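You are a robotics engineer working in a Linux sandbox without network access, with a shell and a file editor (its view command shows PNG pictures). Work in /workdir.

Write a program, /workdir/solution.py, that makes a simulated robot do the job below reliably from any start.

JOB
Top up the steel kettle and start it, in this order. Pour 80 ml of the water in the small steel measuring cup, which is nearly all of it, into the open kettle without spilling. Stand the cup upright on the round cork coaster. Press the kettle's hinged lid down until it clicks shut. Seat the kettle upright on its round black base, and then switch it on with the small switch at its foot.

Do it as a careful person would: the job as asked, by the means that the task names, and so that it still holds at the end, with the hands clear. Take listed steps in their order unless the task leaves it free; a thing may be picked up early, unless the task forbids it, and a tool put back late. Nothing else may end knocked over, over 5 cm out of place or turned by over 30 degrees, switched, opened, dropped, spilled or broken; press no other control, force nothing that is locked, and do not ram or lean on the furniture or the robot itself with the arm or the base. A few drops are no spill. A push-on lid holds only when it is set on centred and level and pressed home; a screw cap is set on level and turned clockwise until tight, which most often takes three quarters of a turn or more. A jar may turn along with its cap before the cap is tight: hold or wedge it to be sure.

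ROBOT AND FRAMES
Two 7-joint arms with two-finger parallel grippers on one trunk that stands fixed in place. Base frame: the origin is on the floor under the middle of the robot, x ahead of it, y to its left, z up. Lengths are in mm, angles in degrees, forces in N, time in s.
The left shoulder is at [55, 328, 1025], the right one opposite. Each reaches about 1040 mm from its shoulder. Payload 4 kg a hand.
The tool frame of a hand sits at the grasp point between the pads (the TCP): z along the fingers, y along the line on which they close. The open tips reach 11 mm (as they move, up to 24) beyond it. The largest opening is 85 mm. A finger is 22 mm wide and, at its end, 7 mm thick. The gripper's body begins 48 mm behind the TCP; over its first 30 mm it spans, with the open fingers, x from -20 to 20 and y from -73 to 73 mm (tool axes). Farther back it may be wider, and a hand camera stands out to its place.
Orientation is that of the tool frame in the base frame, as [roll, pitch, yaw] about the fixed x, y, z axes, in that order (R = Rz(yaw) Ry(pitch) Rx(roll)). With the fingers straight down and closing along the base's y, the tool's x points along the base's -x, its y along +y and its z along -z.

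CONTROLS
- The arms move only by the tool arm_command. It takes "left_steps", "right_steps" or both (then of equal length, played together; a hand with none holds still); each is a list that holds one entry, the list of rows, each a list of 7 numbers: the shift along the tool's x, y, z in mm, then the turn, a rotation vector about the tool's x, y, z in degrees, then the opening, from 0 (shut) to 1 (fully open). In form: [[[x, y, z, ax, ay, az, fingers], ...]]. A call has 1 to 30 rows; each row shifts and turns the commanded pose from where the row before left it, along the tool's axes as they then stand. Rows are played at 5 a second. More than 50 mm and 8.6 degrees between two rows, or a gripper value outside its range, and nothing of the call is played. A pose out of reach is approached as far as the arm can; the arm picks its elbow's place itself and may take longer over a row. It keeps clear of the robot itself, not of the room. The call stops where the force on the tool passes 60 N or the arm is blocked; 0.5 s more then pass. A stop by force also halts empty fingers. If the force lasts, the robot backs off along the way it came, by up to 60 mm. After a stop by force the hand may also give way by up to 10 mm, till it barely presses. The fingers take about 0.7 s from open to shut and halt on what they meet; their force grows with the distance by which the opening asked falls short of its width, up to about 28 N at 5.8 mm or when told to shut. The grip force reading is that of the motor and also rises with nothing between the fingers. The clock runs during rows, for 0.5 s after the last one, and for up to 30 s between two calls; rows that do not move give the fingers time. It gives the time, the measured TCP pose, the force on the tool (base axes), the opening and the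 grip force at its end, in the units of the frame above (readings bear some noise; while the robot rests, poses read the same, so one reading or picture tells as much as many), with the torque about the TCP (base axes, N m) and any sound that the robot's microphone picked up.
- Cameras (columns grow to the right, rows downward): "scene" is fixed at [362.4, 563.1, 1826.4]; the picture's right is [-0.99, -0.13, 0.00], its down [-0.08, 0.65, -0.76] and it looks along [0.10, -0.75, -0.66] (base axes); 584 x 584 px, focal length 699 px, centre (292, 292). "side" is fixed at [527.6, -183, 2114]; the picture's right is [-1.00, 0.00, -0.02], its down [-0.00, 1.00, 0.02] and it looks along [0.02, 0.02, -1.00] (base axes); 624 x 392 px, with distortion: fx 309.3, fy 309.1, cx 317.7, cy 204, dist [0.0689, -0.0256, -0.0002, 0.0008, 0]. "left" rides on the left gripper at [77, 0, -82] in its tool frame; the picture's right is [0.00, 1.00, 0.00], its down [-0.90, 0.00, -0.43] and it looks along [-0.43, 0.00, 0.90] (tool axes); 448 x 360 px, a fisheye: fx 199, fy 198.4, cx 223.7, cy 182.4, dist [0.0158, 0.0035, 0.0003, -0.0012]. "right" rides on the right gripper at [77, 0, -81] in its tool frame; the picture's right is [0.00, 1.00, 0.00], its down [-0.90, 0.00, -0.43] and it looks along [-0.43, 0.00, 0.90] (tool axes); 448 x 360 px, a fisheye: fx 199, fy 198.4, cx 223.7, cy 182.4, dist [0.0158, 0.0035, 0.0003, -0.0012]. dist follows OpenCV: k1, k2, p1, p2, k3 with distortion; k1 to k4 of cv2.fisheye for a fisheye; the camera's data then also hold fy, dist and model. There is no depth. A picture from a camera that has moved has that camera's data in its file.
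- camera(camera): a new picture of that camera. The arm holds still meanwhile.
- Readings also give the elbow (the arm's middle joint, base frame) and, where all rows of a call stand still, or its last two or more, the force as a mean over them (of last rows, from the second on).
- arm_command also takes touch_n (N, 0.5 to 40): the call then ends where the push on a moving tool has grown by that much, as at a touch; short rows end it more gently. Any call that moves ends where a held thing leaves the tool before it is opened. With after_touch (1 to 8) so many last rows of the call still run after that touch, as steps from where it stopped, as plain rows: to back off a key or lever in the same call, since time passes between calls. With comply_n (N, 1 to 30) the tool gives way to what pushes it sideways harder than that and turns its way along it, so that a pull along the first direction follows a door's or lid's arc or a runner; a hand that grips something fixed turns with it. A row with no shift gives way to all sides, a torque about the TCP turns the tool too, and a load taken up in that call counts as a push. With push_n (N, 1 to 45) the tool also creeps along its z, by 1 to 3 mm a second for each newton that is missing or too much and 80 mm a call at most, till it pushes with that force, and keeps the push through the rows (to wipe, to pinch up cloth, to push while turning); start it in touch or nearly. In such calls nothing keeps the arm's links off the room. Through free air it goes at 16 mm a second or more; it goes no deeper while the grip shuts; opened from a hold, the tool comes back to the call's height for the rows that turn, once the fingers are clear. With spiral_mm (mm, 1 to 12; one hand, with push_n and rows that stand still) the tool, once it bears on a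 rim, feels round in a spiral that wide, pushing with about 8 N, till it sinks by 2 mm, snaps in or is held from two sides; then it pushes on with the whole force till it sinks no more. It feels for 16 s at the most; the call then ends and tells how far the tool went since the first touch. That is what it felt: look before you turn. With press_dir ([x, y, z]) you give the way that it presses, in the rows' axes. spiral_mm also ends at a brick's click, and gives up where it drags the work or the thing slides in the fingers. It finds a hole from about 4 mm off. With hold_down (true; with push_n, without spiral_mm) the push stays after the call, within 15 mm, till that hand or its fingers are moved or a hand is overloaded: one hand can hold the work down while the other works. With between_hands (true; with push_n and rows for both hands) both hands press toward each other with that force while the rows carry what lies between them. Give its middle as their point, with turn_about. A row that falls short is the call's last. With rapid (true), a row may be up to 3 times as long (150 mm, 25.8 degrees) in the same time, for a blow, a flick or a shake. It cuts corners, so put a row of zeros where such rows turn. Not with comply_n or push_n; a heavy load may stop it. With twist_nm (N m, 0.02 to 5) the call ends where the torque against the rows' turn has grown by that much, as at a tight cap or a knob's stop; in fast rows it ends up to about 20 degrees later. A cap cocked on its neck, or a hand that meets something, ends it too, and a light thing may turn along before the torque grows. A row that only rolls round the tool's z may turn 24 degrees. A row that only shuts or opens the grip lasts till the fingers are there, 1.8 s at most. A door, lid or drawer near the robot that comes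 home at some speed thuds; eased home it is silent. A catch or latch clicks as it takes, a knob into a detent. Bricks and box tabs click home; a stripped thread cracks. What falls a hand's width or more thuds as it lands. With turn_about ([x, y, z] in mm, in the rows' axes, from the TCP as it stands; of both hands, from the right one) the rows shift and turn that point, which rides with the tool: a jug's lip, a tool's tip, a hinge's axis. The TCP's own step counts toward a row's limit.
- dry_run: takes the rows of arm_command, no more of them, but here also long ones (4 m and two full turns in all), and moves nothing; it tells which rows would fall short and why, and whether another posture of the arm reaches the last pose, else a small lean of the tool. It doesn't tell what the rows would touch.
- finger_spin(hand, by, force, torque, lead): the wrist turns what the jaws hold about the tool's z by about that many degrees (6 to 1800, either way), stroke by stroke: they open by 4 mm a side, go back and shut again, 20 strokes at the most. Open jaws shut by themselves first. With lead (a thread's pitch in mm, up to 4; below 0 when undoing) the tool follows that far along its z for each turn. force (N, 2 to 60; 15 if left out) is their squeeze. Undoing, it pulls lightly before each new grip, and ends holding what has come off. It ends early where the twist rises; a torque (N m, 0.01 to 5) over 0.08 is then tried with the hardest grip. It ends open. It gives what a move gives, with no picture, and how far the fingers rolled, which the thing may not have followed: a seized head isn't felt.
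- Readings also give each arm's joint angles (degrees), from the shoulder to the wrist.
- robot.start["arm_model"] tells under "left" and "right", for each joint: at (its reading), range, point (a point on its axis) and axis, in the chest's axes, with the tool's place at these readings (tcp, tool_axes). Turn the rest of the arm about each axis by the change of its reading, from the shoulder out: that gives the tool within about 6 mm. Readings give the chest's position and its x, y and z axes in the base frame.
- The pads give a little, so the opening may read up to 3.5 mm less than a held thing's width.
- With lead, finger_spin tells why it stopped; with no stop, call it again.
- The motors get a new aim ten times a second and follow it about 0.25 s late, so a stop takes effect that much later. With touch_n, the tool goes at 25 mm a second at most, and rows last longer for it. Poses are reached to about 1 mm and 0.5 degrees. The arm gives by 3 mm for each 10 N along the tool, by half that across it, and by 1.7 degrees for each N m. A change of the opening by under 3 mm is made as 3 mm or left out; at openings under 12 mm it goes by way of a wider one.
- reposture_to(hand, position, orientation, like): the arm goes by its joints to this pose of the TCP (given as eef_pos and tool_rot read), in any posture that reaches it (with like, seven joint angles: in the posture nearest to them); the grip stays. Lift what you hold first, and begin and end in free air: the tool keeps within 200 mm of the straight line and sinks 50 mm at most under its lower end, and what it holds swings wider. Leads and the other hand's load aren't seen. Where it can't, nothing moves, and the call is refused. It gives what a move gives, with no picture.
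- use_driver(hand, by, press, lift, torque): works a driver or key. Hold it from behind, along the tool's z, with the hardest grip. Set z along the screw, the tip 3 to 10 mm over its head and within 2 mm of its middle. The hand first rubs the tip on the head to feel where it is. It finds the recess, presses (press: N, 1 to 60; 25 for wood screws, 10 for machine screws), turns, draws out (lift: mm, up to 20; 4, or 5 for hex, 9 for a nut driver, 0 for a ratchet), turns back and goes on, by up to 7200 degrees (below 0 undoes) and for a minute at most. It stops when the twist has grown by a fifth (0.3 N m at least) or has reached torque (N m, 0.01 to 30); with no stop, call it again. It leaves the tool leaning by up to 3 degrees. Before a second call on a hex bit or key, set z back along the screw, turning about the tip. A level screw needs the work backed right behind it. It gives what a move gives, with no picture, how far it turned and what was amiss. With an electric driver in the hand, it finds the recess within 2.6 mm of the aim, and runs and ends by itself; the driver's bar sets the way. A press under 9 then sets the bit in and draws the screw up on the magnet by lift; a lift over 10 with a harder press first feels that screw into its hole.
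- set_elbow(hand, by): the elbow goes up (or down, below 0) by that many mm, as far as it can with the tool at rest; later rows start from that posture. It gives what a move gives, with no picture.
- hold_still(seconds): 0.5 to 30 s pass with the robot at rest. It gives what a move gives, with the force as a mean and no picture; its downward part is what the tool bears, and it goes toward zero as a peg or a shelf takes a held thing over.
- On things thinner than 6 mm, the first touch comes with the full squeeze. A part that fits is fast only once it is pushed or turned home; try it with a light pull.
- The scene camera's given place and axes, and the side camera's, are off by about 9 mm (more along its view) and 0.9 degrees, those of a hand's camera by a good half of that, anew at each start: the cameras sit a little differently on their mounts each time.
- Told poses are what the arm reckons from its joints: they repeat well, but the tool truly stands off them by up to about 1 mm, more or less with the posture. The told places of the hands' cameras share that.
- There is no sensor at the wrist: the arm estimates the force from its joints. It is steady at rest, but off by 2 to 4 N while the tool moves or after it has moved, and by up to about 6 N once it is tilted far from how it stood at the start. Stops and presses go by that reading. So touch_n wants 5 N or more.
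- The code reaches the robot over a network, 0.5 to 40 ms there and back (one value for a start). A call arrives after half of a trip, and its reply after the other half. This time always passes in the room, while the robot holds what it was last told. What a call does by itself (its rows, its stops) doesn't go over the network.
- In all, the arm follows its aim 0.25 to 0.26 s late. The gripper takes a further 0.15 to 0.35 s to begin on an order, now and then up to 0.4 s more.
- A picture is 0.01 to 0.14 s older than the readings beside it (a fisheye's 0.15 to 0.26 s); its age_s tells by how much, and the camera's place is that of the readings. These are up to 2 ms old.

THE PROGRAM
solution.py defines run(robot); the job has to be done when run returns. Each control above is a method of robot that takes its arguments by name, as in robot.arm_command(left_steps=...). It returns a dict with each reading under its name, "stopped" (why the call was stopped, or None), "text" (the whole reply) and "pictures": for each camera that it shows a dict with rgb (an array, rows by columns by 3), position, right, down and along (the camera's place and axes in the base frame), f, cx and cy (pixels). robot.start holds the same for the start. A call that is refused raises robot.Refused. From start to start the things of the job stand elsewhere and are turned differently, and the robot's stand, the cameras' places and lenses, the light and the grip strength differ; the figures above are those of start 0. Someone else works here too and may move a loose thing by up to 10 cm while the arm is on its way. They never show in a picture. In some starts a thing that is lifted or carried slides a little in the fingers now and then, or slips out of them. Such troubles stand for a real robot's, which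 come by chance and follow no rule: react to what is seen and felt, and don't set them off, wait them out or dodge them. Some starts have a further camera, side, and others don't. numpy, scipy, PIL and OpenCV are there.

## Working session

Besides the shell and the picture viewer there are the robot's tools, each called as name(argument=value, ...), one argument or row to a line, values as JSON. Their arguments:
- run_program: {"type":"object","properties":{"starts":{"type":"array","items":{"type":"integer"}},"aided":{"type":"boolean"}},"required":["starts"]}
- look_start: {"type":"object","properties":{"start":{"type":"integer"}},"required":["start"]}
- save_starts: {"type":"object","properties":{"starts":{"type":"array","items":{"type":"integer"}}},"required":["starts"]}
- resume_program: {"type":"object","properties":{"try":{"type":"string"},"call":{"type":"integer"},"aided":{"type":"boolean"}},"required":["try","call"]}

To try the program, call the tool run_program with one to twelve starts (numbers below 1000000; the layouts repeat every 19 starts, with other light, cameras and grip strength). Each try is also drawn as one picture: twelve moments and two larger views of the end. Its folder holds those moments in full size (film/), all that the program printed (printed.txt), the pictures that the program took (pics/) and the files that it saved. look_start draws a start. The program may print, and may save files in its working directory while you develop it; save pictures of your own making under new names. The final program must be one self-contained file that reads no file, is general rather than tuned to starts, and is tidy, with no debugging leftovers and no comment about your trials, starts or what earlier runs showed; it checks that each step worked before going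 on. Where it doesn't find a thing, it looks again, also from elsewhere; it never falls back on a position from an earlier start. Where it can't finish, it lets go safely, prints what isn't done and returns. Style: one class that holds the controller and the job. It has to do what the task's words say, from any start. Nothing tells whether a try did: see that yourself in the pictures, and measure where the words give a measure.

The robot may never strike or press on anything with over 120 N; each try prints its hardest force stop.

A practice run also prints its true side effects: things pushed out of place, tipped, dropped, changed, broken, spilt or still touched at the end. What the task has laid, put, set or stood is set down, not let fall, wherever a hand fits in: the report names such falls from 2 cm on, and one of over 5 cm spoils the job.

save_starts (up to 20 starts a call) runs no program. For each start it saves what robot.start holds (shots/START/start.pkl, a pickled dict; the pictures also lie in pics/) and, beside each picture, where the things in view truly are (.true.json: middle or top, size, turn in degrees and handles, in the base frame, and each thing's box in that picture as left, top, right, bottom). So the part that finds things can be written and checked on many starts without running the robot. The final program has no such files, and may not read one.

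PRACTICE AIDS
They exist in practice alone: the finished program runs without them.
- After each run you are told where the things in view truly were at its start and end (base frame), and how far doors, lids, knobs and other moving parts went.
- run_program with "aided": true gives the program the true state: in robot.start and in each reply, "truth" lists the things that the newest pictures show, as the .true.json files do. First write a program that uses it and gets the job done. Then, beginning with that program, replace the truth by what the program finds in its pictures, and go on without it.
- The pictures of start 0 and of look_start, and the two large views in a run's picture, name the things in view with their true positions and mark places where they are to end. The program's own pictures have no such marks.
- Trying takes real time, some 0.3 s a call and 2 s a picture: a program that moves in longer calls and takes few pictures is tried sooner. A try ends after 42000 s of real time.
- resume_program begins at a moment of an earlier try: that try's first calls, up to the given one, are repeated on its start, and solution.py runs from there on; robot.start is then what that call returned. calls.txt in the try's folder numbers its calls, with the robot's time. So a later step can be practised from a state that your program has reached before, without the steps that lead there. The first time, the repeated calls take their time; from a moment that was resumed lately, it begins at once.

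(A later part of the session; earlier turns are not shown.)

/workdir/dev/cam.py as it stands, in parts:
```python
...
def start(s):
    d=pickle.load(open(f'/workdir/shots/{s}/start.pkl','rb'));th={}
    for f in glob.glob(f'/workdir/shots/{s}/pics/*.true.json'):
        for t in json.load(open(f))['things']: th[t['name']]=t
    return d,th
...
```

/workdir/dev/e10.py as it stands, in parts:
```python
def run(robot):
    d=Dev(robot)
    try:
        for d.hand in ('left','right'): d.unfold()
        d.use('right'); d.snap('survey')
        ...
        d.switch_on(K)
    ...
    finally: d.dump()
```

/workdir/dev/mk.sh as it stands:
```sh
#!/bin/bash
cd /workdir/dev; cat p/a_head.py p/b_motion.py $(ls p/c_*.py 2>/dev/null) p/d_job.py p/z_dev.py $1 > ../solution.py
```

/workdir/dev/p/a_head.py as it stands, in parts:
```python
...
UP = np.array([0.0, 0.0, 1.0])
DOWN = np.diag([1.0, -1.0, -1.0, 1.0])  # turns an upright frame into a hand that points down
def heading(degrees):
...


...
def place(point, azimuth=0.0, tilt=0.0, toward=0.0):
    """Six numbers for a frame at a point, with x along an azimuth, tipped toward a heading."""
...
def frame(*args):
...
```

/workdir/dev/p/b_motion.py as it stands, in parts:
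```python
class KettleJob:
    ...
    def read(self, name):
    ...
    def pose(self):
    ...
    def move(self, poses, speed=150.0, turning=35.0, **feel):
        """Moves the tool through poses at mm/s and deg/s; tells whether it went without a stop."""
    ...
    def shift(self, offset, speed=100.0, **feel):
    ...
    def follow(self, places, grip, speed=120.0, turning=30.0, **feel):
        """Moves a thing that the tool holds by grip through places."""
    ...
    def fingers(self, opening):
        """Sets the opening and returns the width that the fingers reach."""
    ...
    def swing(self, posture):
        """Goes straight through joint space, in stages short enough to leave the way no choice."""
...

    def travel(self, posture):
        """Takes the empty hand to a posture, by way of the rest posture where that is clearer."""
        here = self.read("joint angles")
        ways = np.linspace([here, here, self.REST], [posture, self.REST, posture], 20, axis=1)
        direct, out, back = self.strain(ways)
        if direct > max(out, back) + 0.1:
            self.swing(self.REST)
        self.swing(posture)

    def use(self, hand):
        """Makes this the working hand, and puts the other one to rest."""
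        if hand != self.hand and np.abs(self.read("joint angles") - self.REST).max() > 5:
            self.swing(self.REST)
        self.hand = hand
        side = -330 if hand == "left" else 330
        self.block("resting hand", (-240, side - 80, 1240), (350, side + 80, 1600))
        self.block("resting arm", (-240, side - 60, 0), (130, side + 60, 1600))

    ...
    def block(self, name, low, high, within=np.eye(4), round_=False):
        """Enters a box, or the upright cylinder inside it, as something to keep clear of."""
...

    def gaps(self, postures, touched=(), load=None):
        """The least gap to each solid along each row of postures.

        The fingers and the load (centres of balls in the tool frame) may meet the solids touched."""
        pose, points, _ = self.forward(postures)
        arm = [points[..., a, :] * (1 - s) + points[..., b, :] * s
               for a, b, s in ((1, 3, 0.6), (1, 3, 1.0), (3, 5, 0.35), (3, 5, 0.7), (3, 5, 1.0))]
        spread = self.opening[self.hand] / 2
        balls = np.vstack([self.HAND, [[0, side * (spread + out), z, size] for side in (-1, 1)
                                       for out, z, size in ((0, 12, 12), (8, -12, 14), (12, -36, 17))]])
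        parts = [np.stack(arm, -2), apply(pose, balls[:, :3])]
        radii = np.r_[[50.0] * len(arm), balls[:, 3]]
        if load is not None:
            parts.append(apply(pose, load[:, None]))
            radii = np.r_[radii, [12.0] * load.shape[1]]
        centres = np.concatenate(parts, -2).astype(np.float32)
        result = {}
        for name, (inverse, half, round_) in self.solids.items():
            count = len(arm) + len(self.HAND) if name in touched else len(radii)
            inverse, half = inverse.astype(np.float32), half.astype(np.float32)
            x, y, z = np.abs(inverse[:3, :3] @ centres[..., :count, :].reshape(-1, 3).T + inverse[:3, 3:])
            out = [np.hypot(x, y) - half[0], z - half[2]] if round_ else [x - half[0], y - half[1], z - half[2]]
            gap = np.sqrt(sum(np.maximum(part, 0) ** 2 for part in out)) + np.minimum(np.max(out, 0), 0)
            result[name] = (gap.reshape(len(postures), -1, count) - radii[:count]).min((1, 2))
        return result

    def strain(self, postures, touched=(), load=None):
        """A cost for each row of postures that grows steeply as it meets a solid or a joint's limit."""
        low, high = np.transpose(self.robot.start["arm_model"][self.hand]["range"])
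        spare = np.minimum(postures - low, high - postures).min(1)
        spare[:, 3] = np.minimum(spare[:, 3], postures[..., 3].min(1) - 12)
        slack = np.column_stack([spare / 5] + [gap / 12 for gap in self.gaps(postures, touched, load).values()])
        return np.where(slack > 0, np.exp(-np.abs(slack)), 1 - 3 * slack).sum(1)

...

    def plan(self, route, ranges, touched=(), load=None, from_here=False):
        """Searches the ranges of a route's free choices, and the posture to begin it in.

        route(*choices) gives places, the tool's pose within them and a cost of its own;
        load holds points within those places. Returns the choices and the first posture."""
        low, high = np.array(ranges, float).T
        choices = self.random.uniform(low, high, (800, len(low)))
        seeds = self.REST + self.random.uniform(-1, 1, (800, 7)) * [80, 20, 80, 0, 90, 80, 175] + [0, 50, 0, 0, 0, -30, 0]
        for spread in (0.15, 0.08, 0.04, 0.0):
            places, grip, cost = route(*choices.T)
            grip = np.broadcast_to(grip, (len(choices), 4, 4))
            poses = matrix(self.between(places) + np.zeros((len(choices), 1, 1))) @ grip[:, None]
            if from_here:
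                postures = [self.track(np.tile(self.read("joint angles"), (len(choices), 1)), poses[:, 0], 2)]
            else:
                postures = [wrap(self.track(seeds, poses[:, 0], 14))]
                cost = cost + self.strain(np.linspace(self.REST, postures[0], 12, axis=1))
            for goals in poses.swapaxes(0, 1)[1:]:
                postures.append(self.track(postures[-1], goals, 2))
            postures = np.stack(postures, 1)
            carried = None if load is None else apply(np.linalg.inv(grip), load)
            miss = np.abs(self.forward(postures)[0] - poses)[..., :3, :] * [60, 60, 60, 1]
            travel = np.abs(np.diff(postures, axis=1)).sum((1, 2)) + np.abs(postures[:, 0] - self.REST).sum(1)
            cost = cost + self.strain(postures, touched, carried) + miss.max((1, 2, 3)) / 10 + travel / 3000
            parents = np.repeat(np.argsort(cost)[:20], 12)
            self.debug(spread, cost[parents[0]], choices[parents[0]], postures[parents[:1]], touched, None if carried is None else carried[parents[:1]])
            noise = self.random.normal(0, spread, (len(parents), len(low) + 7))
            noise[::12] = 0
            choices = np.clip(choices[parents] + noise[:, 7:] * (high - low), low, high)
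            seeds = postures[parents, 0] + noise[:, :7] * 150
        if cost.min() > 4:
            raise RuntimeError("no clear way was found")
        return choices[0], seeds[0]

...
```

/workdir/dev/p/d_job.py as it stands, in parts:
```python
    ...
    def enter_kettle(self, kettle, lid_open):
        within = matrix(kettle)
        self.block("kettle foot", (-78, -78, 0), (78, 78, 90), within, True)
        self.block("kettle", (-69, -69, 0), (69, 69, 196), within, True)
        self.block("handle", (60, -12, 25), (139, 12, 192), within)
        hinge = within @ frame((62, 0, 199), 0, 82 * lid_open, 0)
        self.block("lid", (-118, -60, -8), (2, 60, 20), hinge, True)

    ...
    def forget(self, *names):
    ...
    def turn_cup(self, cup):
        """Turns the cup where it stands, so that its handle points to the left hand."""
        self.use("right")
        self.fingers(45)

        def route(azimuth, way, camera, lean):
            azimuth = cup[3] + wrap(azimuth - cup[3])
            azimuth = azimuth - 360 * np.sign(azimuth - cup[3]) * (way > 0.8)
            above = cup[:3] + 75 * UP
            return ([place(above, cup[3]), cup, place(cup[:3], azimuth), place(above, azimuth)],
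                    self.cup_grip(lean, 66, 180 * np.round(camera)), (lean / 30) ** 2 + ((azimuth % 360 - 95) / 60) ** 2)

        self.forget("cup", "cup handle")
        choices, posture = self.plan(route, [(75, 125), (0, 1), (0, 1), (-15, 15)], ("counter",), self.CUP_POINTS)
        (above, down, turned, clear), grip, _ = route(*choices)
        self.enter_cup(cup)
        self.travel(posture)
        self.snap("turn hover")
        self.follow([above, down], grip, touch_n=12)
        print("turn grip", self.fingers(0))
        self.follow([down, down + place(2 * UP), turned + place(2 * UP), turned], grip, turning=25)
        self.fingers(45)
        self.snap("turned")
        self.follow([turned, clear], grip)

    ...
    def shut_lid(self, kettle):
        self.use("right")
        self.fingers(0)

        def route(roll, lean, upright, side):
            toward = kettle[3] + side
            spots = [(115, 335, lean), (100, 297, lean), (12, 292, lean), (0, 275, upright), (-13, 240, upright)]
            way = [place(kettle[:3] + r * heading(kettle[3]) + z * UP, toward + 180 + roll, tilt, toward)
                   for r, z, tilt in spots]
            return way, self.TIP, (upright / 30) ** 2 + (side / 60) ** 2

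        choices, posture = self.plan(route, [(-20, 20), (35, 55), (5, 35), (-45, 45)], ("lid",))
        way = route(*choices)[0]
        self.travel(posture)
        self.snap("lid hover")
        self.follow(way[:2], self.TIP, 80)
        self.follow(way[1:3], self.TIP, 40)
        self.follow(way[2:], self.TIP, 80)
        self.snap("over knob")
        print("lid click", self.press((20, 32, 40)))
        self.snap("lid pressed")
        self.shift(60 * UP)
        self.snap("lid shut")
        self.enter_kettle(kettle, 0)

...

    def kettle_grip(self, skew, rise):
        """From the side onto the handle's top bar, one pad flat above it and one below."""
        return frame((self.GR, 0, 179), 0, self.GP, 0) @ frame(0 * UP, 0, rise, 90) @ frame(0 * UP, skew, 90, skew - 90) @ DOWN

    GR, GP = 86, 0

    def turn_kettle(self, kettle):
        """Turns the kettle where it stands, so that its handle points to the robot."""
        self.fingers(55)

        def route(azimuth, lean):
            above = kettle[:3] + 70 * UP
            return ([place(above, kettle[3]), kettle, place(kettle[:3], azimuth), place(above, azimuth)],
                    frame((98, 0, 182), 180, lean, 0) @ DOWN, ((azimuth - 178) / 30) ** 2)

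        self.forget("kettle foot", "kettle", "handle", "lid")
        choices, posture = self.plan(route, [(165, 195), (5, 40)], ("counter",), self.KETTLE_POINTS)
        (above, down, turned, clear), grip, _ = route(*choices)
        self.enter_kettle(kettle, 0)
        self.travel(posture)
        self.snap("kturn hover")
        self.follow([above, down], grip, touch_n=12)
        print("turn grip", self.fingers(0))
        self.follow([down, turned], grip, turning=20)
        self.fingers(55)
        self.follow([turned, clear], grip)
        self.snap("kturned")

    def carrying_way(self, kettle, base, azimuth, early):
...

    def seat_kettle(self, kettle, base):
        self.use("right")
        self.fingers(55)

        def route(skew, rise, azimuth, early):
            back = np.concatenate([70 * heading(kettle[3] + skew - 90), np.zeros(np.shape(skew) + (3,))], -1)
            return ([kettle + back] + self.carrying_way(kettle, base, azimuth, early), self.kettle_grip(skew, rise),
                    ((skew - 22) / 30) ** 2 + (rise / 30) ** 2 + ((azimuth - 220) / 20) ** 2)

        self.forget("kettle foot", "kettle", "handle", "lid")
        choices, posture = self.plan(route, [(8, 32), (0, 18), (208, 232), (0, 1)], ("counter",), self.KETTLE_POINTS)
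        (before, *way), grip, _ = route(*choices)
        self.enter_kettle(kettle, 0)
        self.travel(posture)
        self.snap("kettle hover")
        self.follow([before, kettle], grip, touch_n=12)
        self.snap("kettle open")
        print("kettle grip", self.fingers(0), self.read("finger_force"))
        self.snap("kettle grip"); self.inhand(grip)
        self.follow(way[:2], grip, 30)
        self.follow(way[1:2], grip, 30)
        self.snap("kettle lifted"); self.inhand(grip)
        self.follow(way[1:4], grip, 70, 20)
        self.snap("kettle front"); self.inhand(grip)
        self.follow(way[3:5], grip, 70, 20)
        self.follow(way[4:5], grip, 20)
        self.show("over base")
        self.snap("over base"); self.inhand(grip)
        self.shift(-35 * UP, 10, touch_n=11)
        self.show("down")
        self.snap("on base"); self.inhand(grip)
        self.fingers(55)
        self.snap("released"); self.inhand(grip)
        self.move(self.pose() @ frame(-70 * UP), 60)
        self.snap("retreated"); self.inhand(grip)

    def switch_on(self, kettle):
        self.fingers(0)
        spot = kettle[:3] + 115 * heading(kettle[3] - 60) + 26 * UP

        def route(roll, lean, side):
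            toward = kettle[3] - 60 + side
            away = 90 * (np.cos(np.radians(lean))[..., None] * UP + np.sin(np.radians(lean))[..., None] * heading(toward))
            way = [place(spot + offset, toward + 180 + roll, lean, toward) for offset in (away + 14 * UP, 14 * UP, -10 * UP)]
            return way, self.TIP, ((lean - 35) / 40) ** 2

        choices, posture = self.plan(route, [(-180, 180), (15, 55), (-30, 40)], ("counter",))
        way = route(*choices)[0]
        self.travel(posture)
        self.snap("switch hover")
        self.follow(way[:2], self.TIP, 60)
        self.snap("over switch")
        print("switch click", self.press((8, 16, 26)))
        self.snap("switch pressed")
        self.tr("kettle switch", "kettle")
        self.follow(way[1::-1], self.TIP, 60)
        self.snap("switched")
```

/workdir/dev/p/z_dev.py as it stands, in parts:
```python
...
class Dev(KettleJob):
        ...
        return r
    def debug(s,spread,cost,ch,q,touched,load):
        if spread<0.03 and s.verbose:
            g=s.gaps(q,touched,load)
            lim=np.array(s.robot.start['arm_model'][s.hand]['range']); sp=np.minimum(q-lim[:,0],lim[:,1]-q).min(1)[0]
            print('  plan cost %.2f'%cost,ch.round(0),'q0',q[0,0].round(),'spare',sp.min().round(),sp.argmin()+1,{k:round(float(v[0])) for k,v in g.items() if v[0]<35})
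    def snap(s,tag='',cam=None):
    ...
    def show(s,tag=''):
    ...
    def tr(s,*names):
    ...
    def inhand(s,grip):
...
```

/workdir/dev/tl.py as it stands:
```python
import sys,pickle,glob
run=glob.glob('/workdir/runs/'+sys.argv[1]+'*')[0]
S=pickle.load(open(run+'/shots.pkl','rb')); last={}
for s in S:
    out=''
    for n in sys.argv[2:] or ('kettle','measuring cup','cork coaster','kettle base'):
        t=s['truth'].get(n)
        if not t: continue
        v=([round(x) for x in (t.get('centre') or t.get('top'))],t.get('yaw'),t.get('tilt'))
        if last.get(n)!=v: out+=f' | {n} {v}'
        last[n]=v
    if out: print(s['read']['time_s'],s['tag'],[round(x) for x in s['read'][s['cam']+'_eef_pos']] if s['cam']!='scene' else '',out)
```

run_program(
  starts=[12,9,14],
  aided=true,
)

```text
start 12: the program ran to its end; ended at 111 s after 65 calls; force stops 0; side effects: none; picture: runs/013_start12/film.png
truly, at the start (base frame, mm): measuring cup middle [545.0, 61.0, 940.0], turned -103.0 degrees; kettle middle [463.0, -322.0, 1012.0], turned 178.0 degrees; cork coaster middle [419.0, 174.0, 916.0], turned 80.0 degrees; kettle lid middle [441.0, -322.0, 1170.0], turned to 81.9 degrees (shut 0.0, open 82.0); kettle base top [791.0, -366.0, 931.0], turned 180.0 degrees; kettle switch middle [441.0, -225.0, 936.0], turned to -0.0 degrees (shut 0.0, open 14.0); knotted salt sachet middle [475.0, 485.0, 955.0], turned 180.0 degrees; broccoli floret middle [682.0, 187.0, 1052.0], turned -104.0 degrees; blender base dial middle [667.0, -182.0, 984.0], turned to 0.0 degrees (shut 0.0, open 140.0); coffee maker brew button middle [410.0, -700.0, 1186.0], slid to -0.0 (shut 0.0, open 3.0); broccoli floret middle [702.0, 208.0, 1008.0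], turned -107.0 degrees; broccoli floret middle [683.0, 151.0, 1013.0], turned -31.0 degrees; broccoli floret middle [741.0, 216.0, 1027.0], turned 177.0 degrees; broccoli floret middle [725.0, 164.0, 1038.0], turned 90.0 degrees; broccoli floret middle [712.0, 116.0, 1032.0], turned -129.0 degrees; crumpled freezer bag middle [570.0, 640.0, 931.0], turned 180.0 degrees
truly, at the end (base frame, mm): measuring cup middle [545.0, 61.0, 940.0], turned -103.0 degrees; kettle middle [599.0, -288.0, 1012.0], turned -175.0 degrees; cork coaster middle [419.0, 174.0, 916.0], turned 80.0 degrees; kettle lid middle [627.0, -286.0, 1113.0], turned to -0.0 degrees (shut 0.0, open 82.0); kettle base top [792.0, -366.0, 931.0], turned 180.0 degrees; kettle switch middle [566.0, -195.0, 936.0], turned to 0.0 degrees (shut 0.0, open 14.0); coffee maker brew button middle [410.0, -700.0, 1186.0], slid to -0.0 (shut 0.0, open 3.0); knotted salt sachet middle [475.0, 485.0, 955.0], turned 180.0 degrees; broccoli floret middle [682.0, 187.0, 1052.0], turned -104.0 degrees
truly, parts that move: kettle lid turns from 0 (shut) to 82 (open) degrees: 81.9 at the start, -0 to 81.9 on the way, -0 at the end; kettle switch turns from 0 (shut) to 14 (open) degrees: -0 at the start, -0 to 14 on the way, 0 at the end; blender base dial turns from 0 (shut) to 140 (open) degrees: 0 at the start, 0 to 0 on the way, 0 at the end; coffee maker brew button slides from 0 (shut) to 3 (open) mm: -0 at the start, -0 to -0 on the way, -0 at the end; toaster cancel button slides from 0 (shut) to 2 (open) mm: -0 at the start, -0 to -0 on the way, -0 at the end; toaster browning dial turns from 0 (shut) to 250 (open) degrees: 100 at the start, 100 to 100 on the way, 100 at the end; toaster lever slides from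 0 (shut) to 74 (open) mm: -0 at the start, -0 to -0 on the way, -0 at the end; coffee maker lid turns from 0 (shut) to 100 (open) degrees: -0 at the start, -0 to -0 on the way, -0 at the end
, 68.5, 0.3, 91.5, -6.4]
lid click True
    T kettle {'centre': [463.0, -322.0, 1012.0], 'yaw': 178.0, 'tilt': 0, 'foot_top_z': [914.0, 1110.0]}
    T kettle lid {'centre': [491.0, -323.0, 1113.0], 'now': -0.0}
  plan cost 0.06 [-32.  15. 209.] q0 [ -1.  23.   1.  70.   7.  53. -37.] spare 64.0 6 {}
  plan cost 0.02 [  0.   5. 181.] q0 [  1. -11.  -0.  90.   0.  70.  -0.] spare 47.0 6 {}
  plan cost 1.05 [ 24.  11. 218.   0.] q0 [ 55.  30.  -6. 110.  55. 107. 115.] spare 10.0 6 {'left appliances': 15}
kettle grip 0.0 27.2
    in hand kettle grip centre [-33.1 -24.1  -0.2] dyaw -23.9 tilt 0 foot 914.0 w 0.0 handtilt 0.1
    in hand kettle lifted centre [-33.2 -22.7 -41. ] dyaw -23.8 tilt 0 foot 914.0 w 0.0 handtilt 0.1
    in hand kettle front centre [ 36.7 -90.6 -41.3] dyaw -21.7 tilt 0 foot 914.0 w 0.0 handtilt 0.4
over base t 75.8 pos [722.6, -419.1, 1134.3] F [0.5, -1.6, 0.6] T [-0.17, 0.38, 0.16] w 0.0 q [9.0, 23.7, 2.8, 110.8, 129.6, 44.0, 118.4]
    in hand over base centre [  72.6 -161.   -40.9] dyaw -26.7 tilt 0 foot 914.0 w 0.0 handtilt 0.1
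  STOP arm_command stopped in row 11 (right hand): the force on the tool changed by as much as was asked; the commanded pose now lies on the row's line, as far along as the tool got
down t 78.5 pos [722.2, -420.8, 1126.0] F [-0.9, -2.4, 2.8] T [0.06, 0.51, 0.14] w 0.0 q [8.3, 23.9, 2.7, 111.1, 130.4, 42.9, 117.5]
    in hand on base centre [  69.6 -160.   -35.8] dyaw -27.1 tilt 0 foot 914.0 w 0.0 handtilt 1.0
    in hand released centre [  70.2 -161.8  -34.8] dyaw -27.3 tilt 0 foot 914.0 w 54.8 handtilt 0.1
    in hand retreated centre [  39.4 -117.4  -43.4] dyaw -34.0 tilt 0 foot 914.0 w 54.8 handtilt 0.3
base [ 792. -366.  931.] K [ 630.4 -286.3  914.   185.     0.     0. ]
  plan cost 0.03 [ -6.  20. 211.] q0 [ -2.  -7.   2.  97. -12.  48.  -0.] spare 48.0 4 {}
  plan cost 0.27 [110.  34.   5.] q0 [ 33.  26. -14.  83.  40.  79.   4.] spare 38.0 6 {'kettle foot': 32}
  STOP arm_command stopped in row 19 (right hand): the force on the tool changed by as much as was asked; the commanded pose now lies on the row's line, as far along as the tool got
   heard: click, click, click
press t 105.2 pos [556.0, -182.4, 950.5] F [0.2, -1.6, 3.2] T [0.12, 0.35, 0.11] w 0.0 q [30.1, 31.6, -9.1, 93.2, 44.9, 62.7, -1.5]
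switch click True
    T kettle switch {'centre': [566.0, -195.0, 927.0], 'now': 14.0}
    T kettle {'centre': [599.0, -288.0, 1012.0], 'yaw': -175.0, 'tilt': 0, 'foot_top_z': [914.0, 1110.0]}
   heard: click

start 9: the program ran to its end; ended at 119 s after 69 calls; force stops 0; side effects: kettle tipped; kettle base was pushed out of place; picture: runs/013_start9/film.png
truly, at the start (base frame, mm): measuring cup middle [459.0, -58.0, 940.0], turned -106.0 degrees; kettle middle [471.0, -289.0, 1012.0], turned -166.0 degrees; cork coaster middle [470.0, 142.0, 916.0], turned 50.0 degrees; kettle lid middle [451.0, -294.0, 1170.0], turned to 81.9 degrees (shut 0.0, open 82.0); kettle base top [791.0, -366.0, 931.0], turned 180.0 degrees; kettle switch middle [425.0, -201.0, 936.0], turned to -0.0 degrees (shut 0.0, open 14.0); knotted salt sachet middle [475.0, 485.0, 955.0], turned 180.0 degrees; broccoli floret middle [682.0, 187.0, 1052.0], turned -104.0 degrees; blender base dial middle [667.0, -182.0, 984.0], turned to 0.0 degrees (shut 0.0, open 140.0); broccoli floret middle [702.0, 208.0, 1008.0], turned -107.0 degrees; broccoli floret middle [683.0, 151.0, 1013.0], turned -31.0 degrees; broccoli floret middle [741.0, 216.0, 1027.0], turned 177.0 degrees; broccoli floret middle [725.0, 164.0, 1038.0], turned 90.0 degrees; broccoli floret middle [712.0, 116.0, 1032.0], turned -129.0 degrees; crumpled freezer bag middle [570.0, 640.0, 931.0], turned 180.0 degrees; broccoli floret middle [700.0, 107.0, 988.0], turned 165.0 degrees
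truly, at the end (base frame, mm): measuring cup middle [459.0, -58.0, 940.0], turned -106.0 degrees; kettle middle [426.0, -359.0, 1016.0], turned 79.0 degrees; cork coaster middle [470.0, 142.0, 916.0], turned 50.0 degrees; kettle lid middle [436.0, -317.0, 1111.0], turned to -0.0 degrees (shut 0.0, open 82.0); kettle base top [890.0, -356.0, 931.0], turned 160.0 degrees; kettle switch middle [513.0, -408.0, 941.0], turned to -0.0 degrees (shut 0.0, open 14.0); coffee maker brew button middle [410.0, -700.0, 1186.0], slid to -0.0 (shut 0.0, open 3.0); knotted salt sachet middle [475.0, 485.0, 955.0], turned 180.0 degrees; broccoli floret middle [682.0, 187.0, 1052.0], turned -104.0 degrees
truly, parts that move: kettle lid turns from 0 (shut) to 82 (open) degrees: 81.9 at the start, -0 to 81.9 on the way, -0 at the end; kettle switch turns from 0 (shut) to 14 (open) degrees: -0 at the start, -0 to -0 on the way, -0 at the end; blender base dial turns from 0 (shut) to 140 (open) degrees: 0 at the start, 0 to 0 on the way, 0 at the end; coffee maker brew button slides from 0 (shut) to 3 (open) mm: -0 at the start, -0 to -0 on the way, -0 at the end; toaster cancel button slides from 0 (shut) to 2 (open) mm: -0 at the start, -0 to -0 on the way, -0 at the end; toaster lever slides from 0 (shut) to 74 (open) mm: -0 at the start, -0 to -0 on the way, -0 at the end; toaster browning dial turns from 0 (shut) to 250 (open) degrees: 100 at the start, 100 to 100 on the way, 100 at the end; breakfast top drawer slides from 0 (shut) to 400 (open) mm: 0 at the start, 0 to 0 on the way, 0 at the end
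0 [ 56.  29. -11. 113.  58. 106. 116.] spare 11.0 6 {'left appliances': 15, 'cup handle': 28}
kettle grip 27.2 32.8
    in hand kettle grip centre [-5.8 -0.3  0.4] dyaw 0.2 tilt 0 foot 914.0 w 27.2 handtilt 0.7
    in hand kettle lifted centre [ 3.4 -1.4 -6.5] dyaw -5.8 tilt 9 foot 929.0 w 26.8 handtilt 0.5
    in hand kettle front centre [ 16.6  -4.5 -13.1] dyaw -11.2 tilt 18 foot 906.0 w 29.1 handtilt 0.1
over base t 75.1 pos [721.6, -420.3, 1141.6] F [-10.1, -5.3, 8.9] T [0.38, 0.84, 0.51] w 31.2 q [14.7, 26.6, 3.7, 104.2, 111.3, 51.0, 131.3]
    in hand over base centre [ 26.  -12.3 -15.9] dyaw -4.1 tilt 24 foot 904.0 w 31.2 handtilt 0.9
  STOP arm_command stopped in row 7 (right hand): the force on the tool changed by as much as was asked; the commanded pose now lies on the row's line, as far along as the tool got
down t 77.0 pos [720.3, -422.8, 1140.7] F [-5.4, -4.4, -3.0] T [0.22, 1.19, 0.43] w 31.2 q [14.7, 26.7, 3.9, 105.1, 113.0, 51.7, 128.8]
    in hand on base centre [ 25.6 -13.8 -15.3] dyaw -3.9 tilt 23 foot 904.0 w 31.2 handtilt 2.0
    in hand released centre [ 31.7 -21.4 -21.2] dyaw -1.0 tilt 18 foot 908.0 w 55.2 handtilt 2.2
    in hand retreated centre [ 34.2 -10.7 -24.9] dyaw -17.7 tilt 22 foot 909.0 w 56.0 handtilt 1.6
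base [ 890. -356.  931.] K [ 708.6 -351.2  909.   200.     0.     0. ]
  plan cost 0.03 [  1.  22. 172.] q0 [ 0. -1.  0. 96.  3. 38. -0.] spare 49.0 4 {}
  plan cost 0.34 [157.  34.  18.] q0 [  3.  13. -23. 103.  41.  48.  87.] spare 38.0 4 {'left appliances': 30, 'kettle foot': 31}
press t 106.0 pos [608.5, -275.7, 940.8] F [-2.1, -2.5, 8.0] T [0.36, 0.26, 0.1] w 0.0 q [6.3, 25.1, -14.2, 107.9, 56.8, 32.3, 71.8]
  STOP arm_command stopped in row 8 (right hand): the force on the tool changed by as much as was asked; the commanded pose now lies on the row's line, as far along as the tool got
press t 108.1 pos [608.5, -275.4, 940.8] F [-0.4, -1.3, 2.5] T [0.52, 0.17, -0.06] w 0.0 q [6.5, 25.1, -14.1, 107.9, 56.9, 32.4, 71.5]
  STOP arm_command stopped in row 12 (right hand): the force on the tool changed by as much as was asked; the commanded pose now lies on the row's line, as far along as the tool got
press t 111.0 pos [608.6, -275.2, 940.8] F [-2.4, -2.0, 4.5] T [0.51, 0.06, 0.04] w 0.0 q [6.4, 25.0, -14.1, 108.0, 57.0, 32.1, 71.9]
switch click False
    T kettle switch {'centre': [513.0, -408.0, 941.0], 'now': -0.0}
    T kettle {'centre': [426.0, -359.0, 1016.0], 'yaw': 79.0, 'tilt': 40, 'foot_top_z': [869.0, 1163.0]}

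start 14: the program ran to its end; ended at 142 s after 79 calls; force stops 0; side effects: none; picture: runs/013_start14/film.png
truly, at the start (base frame, mm): measuring cup middle [458.0, -100.0, 940.0], turned -180.0 degrees; kettle middle [464.0, -310.0, 1012.0], turned -118.0 degrees; cork coaster middle [519.0, 25.0, 916.0], turned 39.0 degrees; kettle lid middle [455.0, -329.0, 1170.0], turned to 81.9 degrees (shut 0.0, open 82.0); kettle base top [791.0, -366.0, 931.0], turned 180.0 degrees; kettle switch middle [368.0, -286.0, 936.0], turned to -0.0 degrees (shut 0.0, open 14.0); knotted salt sachet middle [475.0, 485.0, 955.0], turned 180.0 degrees; broccoli floret middle [682.0, 187.0, 1052.0], turned -104.0 degrees; blender base dial middle [667.0, -182.0, 984.0], turned to 0.0 degrees (shut 0.0, open 140.0); broccoli floret middle [702.0, 208.0, 1008.0], turned -107.0 degrees; broccoli floret middle [683.0, 151.0, 1013.0], turned -31.0 degrees; broccoli floret middle [741.0, 216.0, 1027.0], turned 177.0 degrees; broccoli floret middle [725.0, 164.0, 1038.0], turned 90.0 degrees; broccoli floret middle [712.0, 116.0, 1032.0], turned -129.0 degrees; crumpled freezer bag middle [570.0, 640.0, 931.0], turned 180.0 degrees; broccoli floret middle [700.0, 107.0, 988.0], turned 165.0 degrees
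truly, at the end (base frame, mm): measuring cup middle [458.0, -100.0, 940.0], turned -180.0 degrees; kettle middle [520.0, -269.0, 1012.0], turned 168.0 degrees; cork coaster middle [519.0, 25.0, 916.0], turned 39.0 degrees; kettle lid middle [547.0, -275.0, 1113.0], turned to -0.0 degrees (shut 0.0, open 82.0); kettle base top [791.0, -366.0, 931.0], turned 180.0 degrees; kettle switch middle [515.0, -170.0, 936.0], turned to 0.0 degrees (shut 0.0, open 14.0); coffee maker brew button middle [410.0, -700.0, 1186.0], slid to -0.0 (shut 0.0, open 3.0); knotted salt sachet middle [475.0, 485.0, 955.0], turned 180.0 degrees; broccoli floret middle [682.0, 187.0, 1052.0], turned -104.0 degrees
truly, parts that move: kettle lid turns from 0 (shut) to 82 (open) degrees: 81.9 at the start, -0 to 81.9 on the way, -0 at the end; kettle switch turns from 0 (shut) to 14 (open) degrees: -0 at the start, -0 to 14 on the way, 0 at the end; blender base dial turns from 0 (shut) to 140 (open) degrees: 0 at the start, 0 to 0 on the way, 0 at the end; coffee maker brew button slides from 0 (shut) to 3 (open) mm: -0 at the start, -0 to -0 on the way, -0 at the end; coffee maker lid turns from 0 (shut) to 100 (open) degrees: -0 at the start, -0 to -0 on the way, -0 at the end; toaster lever slides from 0 (shut) to 74 (open) mm: -0 at the start, -0 to -0 on the way, -0 at the end; toaster browning dial turns from 0 (shut) to 250 (open) degrees: 100 at the start, 100 to 100 on the way, 100 at the end; toaster cancel button slides from 0 (shut) to 2 (open) mm: -0 at the start, -0 to -0 on the way, -0 at the end
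yaw': -118.0, 'tilt': 0, 'foot_top_z': [914.0, 1110.0]}
    T kettle lid {'centre': [478.0, -285.0, 1113.0], 'now': -0.0}
  plan cost 0.06 [-25.  15. 205.] q0 [ -0.  21.   4.  74.   2.  48. -25.] spare 69.0 6 {}
  plan cost 0.02 [  5.   7. 187.] q0 [  3. -14.  -3.  94.  -1.  68.   0.] spare 49.0 6 {}
  plan cost 0.15 [179.   5.] q0 [-10.   7.   0.  77.  -5.  94.  72.] spare 23.0 6 {}
turn grip 23.4
[ 479.4952024 -281.5497508  914.         179.           0.
    0.       ]
  plan cost 2.06 [ 28.  15. 221.   0.] q0 [ 58.  29. -12. 109.  53. 108. 112.] spare 9.0 6 {'left appliances': 15, 'right appliances': 31, 'mast': 28, 'cup': 15, 'cup handle': 15}
kettle grip 0.0 16.2
    in hand kettle grip centre [-39.5  -8.9  -0.7] dyaw -24.9 tilt 0 foot 914.0 w 0.0 handtilt 0.3
    in hand kettle lifted centre [-39.6  -9.1 -41. ] dyaw -24.8 tilt 0 foot 914.0 w 0.0 handtilt 0.2
    in hand kettle front centre [  67.5 -144.5  -40.6] dyaw -32.5 tilt 0 foot 914.0 w 0.0 handtilt 0.5
over base t 105.6 pos [725.8, -421.5, 1134.5] F [-1.0, -3.3, 3.2] T [0.4, -0.05, 0.81] w 0.0 q [3.3, 20.9, 1.8, 111.1, 139.6, 34.0, 111.8]
    in hand over base centre [ 111.8 -244.2  -41.3] dyaw -50.7 tilt 0 foot 914.0 w 0.0 handtilt 0.1
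down t 109.9 pos [726.8, -421.0, 1099.7] F [0.0, -4.6, 3.0] T [0.28, 0.12, 1.11] w 0.0 q [1.9, 24.8, 0.0, 113.6, 144.5, 39.5, 105.9]
    in hand on base centre [ 113.3 -244.4   -6.3] dyaw -50.7 tilt 0 foot 914.0 w 0.0 handtilt 0.2
    in hand released centre [ 112.5 -244.4   -6.2] dyaw -50.9 tilt 0 foot 914.0 w 55.3 handtilt 0.1
    in hand retreated centre [  78.7 -190.2  -22.7] dyaw -52.9 tilt 0 foot 914.0 w 55.3 handtilt 0.1
base [ 791. -366.  931.] K [ 550.8 -275.5  914.   168.     0.     0. ]
  plan cost 0.03 [-10.  20. 225.] q0 [ -1. -15.   6. 101. -14.  56.  -2.] spare 44.0 4 {}
  plan cost 1.40 [128.  25.  40.] q0 [ 19.  16. -27.  93.  33.  70.  40.] spare 42.0 4 {'cup': 5, 'cup handle': 28, 'kettle foot': 29}
  STOP arm_command stopped in row 19 (right hand): the force on the tool changed by as much as was asked; the commanded pose now lies on the row's line, as far along as the tool got
   heard: click, click, click
press t 136.9 pos [507.1, -161.3, 951.5] F [-0.2, 0.0, 3.5] T [0.21, 0.05, 0.25] w 0.0 q [19.8, 23.4, -20.7, 103.2, 40.4, 53.0, 33.4]
switch click True
    T kettle switch {'centre': [516.0, -171.0, 927.0], 'now': 14.0}
    T kettle {'centre': [520.0, -269.0, 1012.0], 'yaw': 168.0, 'tilt': 0, 'foot_top_z': [914.0, 1110.0]}
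   heard: click
```

```bash
cd /workdir && for r in 013_start12 013_start14 013_start9; do python dev/tl.py $r kettle | head -5; done; python dev/sh.py 013_start12 3 1 'kettle hover' 'kettle open' 'kettle grip'; cp dev/a.jpg dev/b.jpg; python dev/sh.py 013_start9 3 1 'kettle open' 'kettle grip' 'kettle lifted'; python -c "
import cv2,numpy as np;cv2.imwrite('dev/a.jpg',np.vstack([cv2.imread('dev/b.jpg'),cv2.imread('dev/a.jpg')]))"; grep -h "plan cost\|STOP" runs/013_start12/printed.txt | cut -c1-150 | head -8
```

```text
23.4 survey [329, -328, 1293]  | kettle ([463, -322, 1012], 178.0, 0)
61.1 kettle hover [382, -255, 1093]  | kettle ([491, -298, 1012], 154.0, 0)
64.6 kettle open [409, -321, 1093]  | kettle ([497, -300, 1012], 154.0, 0)
72.5 kettle front [591, -400, 1135]  | kettle ([575, -309, 1012], 179.0, 0)
75.8 over base [723, -419, 1134]  | kettle ([608, -305, 1012], -168.0, 0)
23.1 survey [328, -329, 1293]  | kettle ([464, -310, 1012], -118.0, 0)
79.2 kturned [380, -280, 1166]  | kettle ([448, -281, 1012], 179.0, 0)
89.7 kettle hover [362, -217, 1093]  | kettle ([488, -273, 1012], 154.0, 0)
102.0 kettle front [591, -403, 1132]  | kettle ([523, -274, 1012], 170.0, 0)
113.2 retreated [663, -397, 1116]  | kettle ([520, -269, 1012], 168.0, 0)
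23.0 survey [328, -329, 1293]  | kettle ([471, -289, 1012], -166.0, 0)
35.9 over knob [512, -278, 1178]  | kettle ([472, -289, 1012], -166.0, 0)
59.6 kettle hover [385, -241, 1093]  | kettle ([479, -286, 1012], -167.0, 0)
64.9 kettle grip [419, -303, 1092]  | kettle ([478, -288, 1012], -166.0, 0)
67.9 kettle lifted [420, -303, 1134]  | kettle ([468, -289, 1046], -172.0, 9)
  plan cost 0.10 [ -3.   0. 233.] q0 [ 2. -4. -0. 72.  2. 86. -5.] spare 31.0 6 {}
  plan cost 0.33 [-5. 36.  5.  1.] q0 [  0. -24.  -2.  94.   1.  74.  -8.] spare 16.0 6 {'lid': 22}
  STOP arm_command stopped in row 17 (right hand): the force on the tool changed by as much as was asked; the commanded pose now lies on the row's lin
  plan cost 0.06 [-32.  15. 209.] q0 [ -1.  23.   1.  70.   7.  53. -37.] spare 64.0 6 {}
  plan cost 0.02 [  0.   5. 181.] q0 [  1. -11.  -0.  90.   0.  70.  -0.] spare 47.0 6 {}
  plan cost 1.05 [ 24.  11. 218.   0.] q0 [ 55.  30.  -6. 110.  55. 107. 115.] spare 10.0 6 {'left appliances': 15}
  STOP arm_command stopped in row 11 (right hand): the force on the tool changed by as much as was asked; the commanded pose now lies on the row's lin
  plan cost 0.03 [ -6.  20. 211.] q0 [ -2.  -7.   2.  97. -12.  48.  -0.] spare 48.0 4 {}
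```

View /workdir/dev/a.jpg

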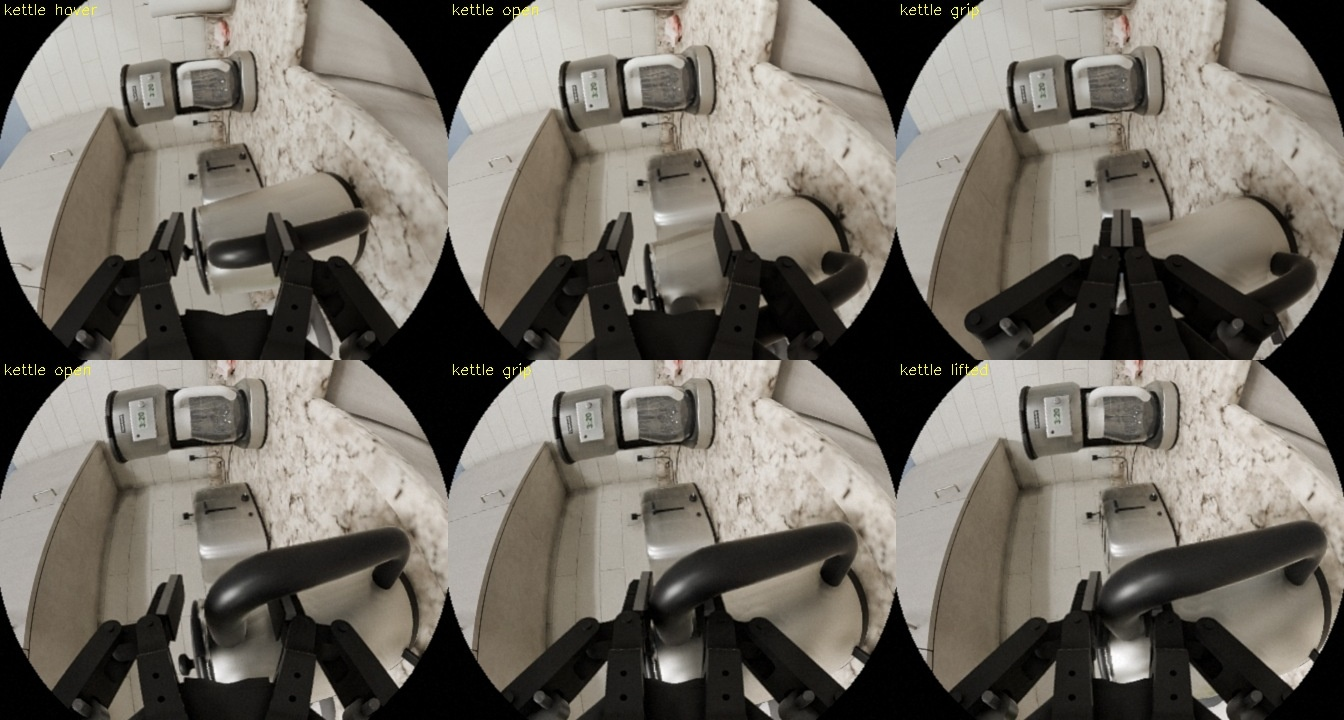

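```bash
cd /workdir && python - <<'E'
s=open('dev/p/b_motion.py').read()
s=s.replace('''    def gaps(self, postures, touched=(), load=None):
        """The least gap to each solid along each row of postures.
''','''    def gaps(self, postures, touched=(), load=None, without=()):
        """The least gap to each solid along each row of postures.
''')
s=s.replace('''        for name, (inverse, half, round_) in self.solids.items():
''','''        for name, (inverse, half, round_) in self.solids.items():
            if name.startswith(without):
                continue
''')
s=s.replace("def strain(self, postures, touched=(), load=None):","def strain(self, postures, touched=(), load=None, without=()):")
s=s.replace("slack = np.column_stack([spare / 5] + [gap / 12 for gap in self.gaps(postures, touched, load).values()])","gaps = self.gaps(postures, touched, load, without)\n        slack = np.column_stack([spare / 5] + [gap / 12 for gap in gaps.values()])")
s=s.replace("def plan(self, route, ranges, touched=(), load=None, from_here=False):","def plan(self, route, ranges, touched=(), load=None, without=(), from_here=False):")
s=s.replace("self.strain(postures, touched, carried) +","self.strain(postures, touched, carried, without) +")
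s=s.replace("None if carried is None else carried[parents[:1]])","None if carried is None else carried[parents[:1]], without)")
s=s.replace("self.strain(np.linspace(self.REST, postures[0], 12, axis=1))","self.strain(np.linspace(self.REST, postures[0], 24, axis=1))")
a=s.index('    def travel(self'); b=s.index('    def use(self')
s=s[:a]+'''    def travel(self, posture):
        """Takes the empty hand to a posture: directly, by way of rest, or after drawing back first."""
        for _ in range(3):
            here = self.read("joint angles")
            ways = np.linspace([here, here, self.REST], [posture, self.REST, posture], 40, axis=1)
            direct, out, back = self.strain(ways)
            ends = self.strain(np.array([[here], [posture]])).max()
            print('   travel',np.round([direct,out,back,ends],2))
            if min(direct, out) < ends + 0.4:
                break
            self.move(frame(25 * UP) @ self.pose() @ frame(-50 * UP))
        if direct > ends + 0.15 and direct > max(out, back):
            self.swing(self.REST)
        self.swing(posture)

'''+s[b:]
s=s.replace("            self.swing(self.REST)\n        self.hand = hand","            self.travel(self.REST)\n        self.hand = hand")
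open('dev/p/b_motion.py','w').write(s)

s=open('dev/p/z_dev.py').read()
s=s.replace("def debug(s,spread,cost,ch,q,touched,load):","def debug(s,spread,cost,ch,q,touched,load,without):").replace("s.gaps(q,touched,load)","s.gaps(q,touched,load,without)")
open('dev/p/z_dev.py','w').write(s)

s=open('dev/p/d_job.py').read()
s=s.replace('self.block("handle"','self.block("kettle handle"').replace('self.block("lid"','self.block("kettle lid"').replace('("lid",))','("kettle lid",))')
s=s.replace('''        self.forget("cup", "cup handle")
        choices, posture = self.plan(route, [(75, 125), (0, 1), (0, 1), (-15, 15)], ("counter",), self.CUP_POINTS)''','''        choices, posture = self.plan(route, [(75, 125), (0, 1), (0, 1), (-15, 15)], ("counter",), self.CUP_POINTS, "cup")''')
s=s.replace('''        self.forget("cup", "cup handle")
        (lean, *_), posture = self.plan(route, [(40, 64)] + self.POUR_RANGES, ("counter",), self.CUP_POINTS)''','''        (lean, *_), posture = self.plan(route, [(40, 64)] + self.POUR_RANGES, ("counter",), self.CUP_POINTS, "cup")''')
s=s.replace('''        self.forget("kettle foot", "kettle", "handle", "lid")
        choices, posture = self.plan(route, [(165, 195), (5, 40)], ("counter",), self.KETTLE_POINTS)''','''        choices, posture = self.plan(route, [(165, 195), (5, 40)], ("counter",), self.KETTLE_POINTS, "kettle")''')
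a=s.index('    def kettle_grip'); b=s.index('    def turn_kettle')
s=s[:a]+'''    def kettle_grip(self, skew, rise):
        """From the side across the handle: one finger in its loop, the other outside and lower down."""
        return (frame((124, 0, self.GZ), skew) @ frame(0 * UP, 0, rise, 90)
                @ frame(0 * UP, self.GA, 90, -90) @ frame(-4 * UP) @ DOWN)

    GZ, GA, GW = 112, 40, 64

'''+s[b:]
a=s.index('    def seat_kettle'); b=s.index('    def switch_on')
s=s[:a]+'''    def seat_kettle(self, kettle, base):
        self.use("right")
        self.fingers(85)

        def route(skew, rise, azimuth, early):
            back = np.concatenate([75 * heading(kettle[3] + skew - 90), np.zeros(np.shape(skew) + (3,))], -1)
            return ([kettle + back * 1.6 + place(110 * UP), kettle + back] + self.carrying_way(kettle, base, azimuth, early),
                    self.kettle_grip(skew, rise), (skew / 20) ** 2 + (rise / 20) ** 2 + ((azimuth - 222) / 20) ** 2)

        choices, posture = self.plan(route, [(-5, 12), (0, 8), (208, 232), (0, 1)], ("counter",), self.KETTLE_POINTS, ("kettle", "cup"))
        (above, before, *way), grip, _ = route(*choices)
        self.travel(posture)
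        self.follow([above, before], grip)
        self.snap("kettle hover"); self.tr("kettle")
        self.follow([before, kettle], grip, touch_n=12)
        self.snap("kettle open"); self.inhand(grip)
        self.fingers(72)
        grip = frame(8 * UP) @ grip
        self.follow([kettle], grip, 30)
        print("kettle grip", self.fingers(self.GW), self.read("finger_force"))
        self.snap("kettle grip"); self.inhand(grip)
        self.follow(way[:2], grip, 20)
        self.follow(way[1:2], grip, 30)
        self.show("lifted"); print(self.read("finger_force"))
        self.snap("kettle lifted"); self.inhand(grip)
        if self.truth['kettle']['tilt'] > 5 or self.truth['kettle']['foot_top_z'][0] < 940:
            self.snap('scene', 'scene')
            raise RuntimeError
        self.follow(way[1:4], grip, 70, 20)
        self.snap("kettle front"); self.inhand(grip)
        self.follow(way[3:5], grip, 70, 20)
        self.follow(way[4:5], grip, 20)
        self.show("over base")
        self.snap("over base"); self.inhand(grip)
        self.shift(-35 * UP, 10, touch_n=11)
        self.show("down")
        self.snap("on base"); self.inhand(grip)
        self.fingers(72)
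        self.shift(-6 * UP, 20)
        self.fingers(85)
        self.snap("released"); self.inhand(grip)
        self.move(self.pose() @ frame(-75 * UP), 60)
        self.shift(90 * UP)
        self.snap("retreated"); self.tr("kettle")

'''+s[b:]
open('dev/p/d_job.py','w').write(s)
E
cat > dev/t2.py <<'E'
import sys,time; sys.path.insert(0,'dev')
from cam import start
src=''.join(open('dev/p/'+f).read() for f in ('a_head.py','b_motion.py','d_job.py','z_dev.py')); exec(src)
class R: pass
d,t=start(0); r=R(); r.start=d; j=Dev(r); print(j.kettle_grip(0,0).round(2)); print(j.kettle_grip(10,8).round(2))
E
python dev/t2.py; dev/mk.sh e10.py
```

```text
[[  0.77   0.64  -0.   124.  ]
 [  0.     0.     1.     4.  ]
 [  0.64  -0.77  -0.   112.  ]
 [  0.     0.     0.     1.  ]]
[[ 7.4000e-01  6.5000e-01 -1.7000e-01  1.2331e+02]
 [ 2.2000e-01  1.0000e-02  9.8000e-01  3.9000e+00]
 [ 6.4000e-01 -7.6000e-01 -1.4000e-01  1.1144e+02]
 [ 0.0000e+00  0.0000e+00  0.0000e+00  1.0000e+00]]
```

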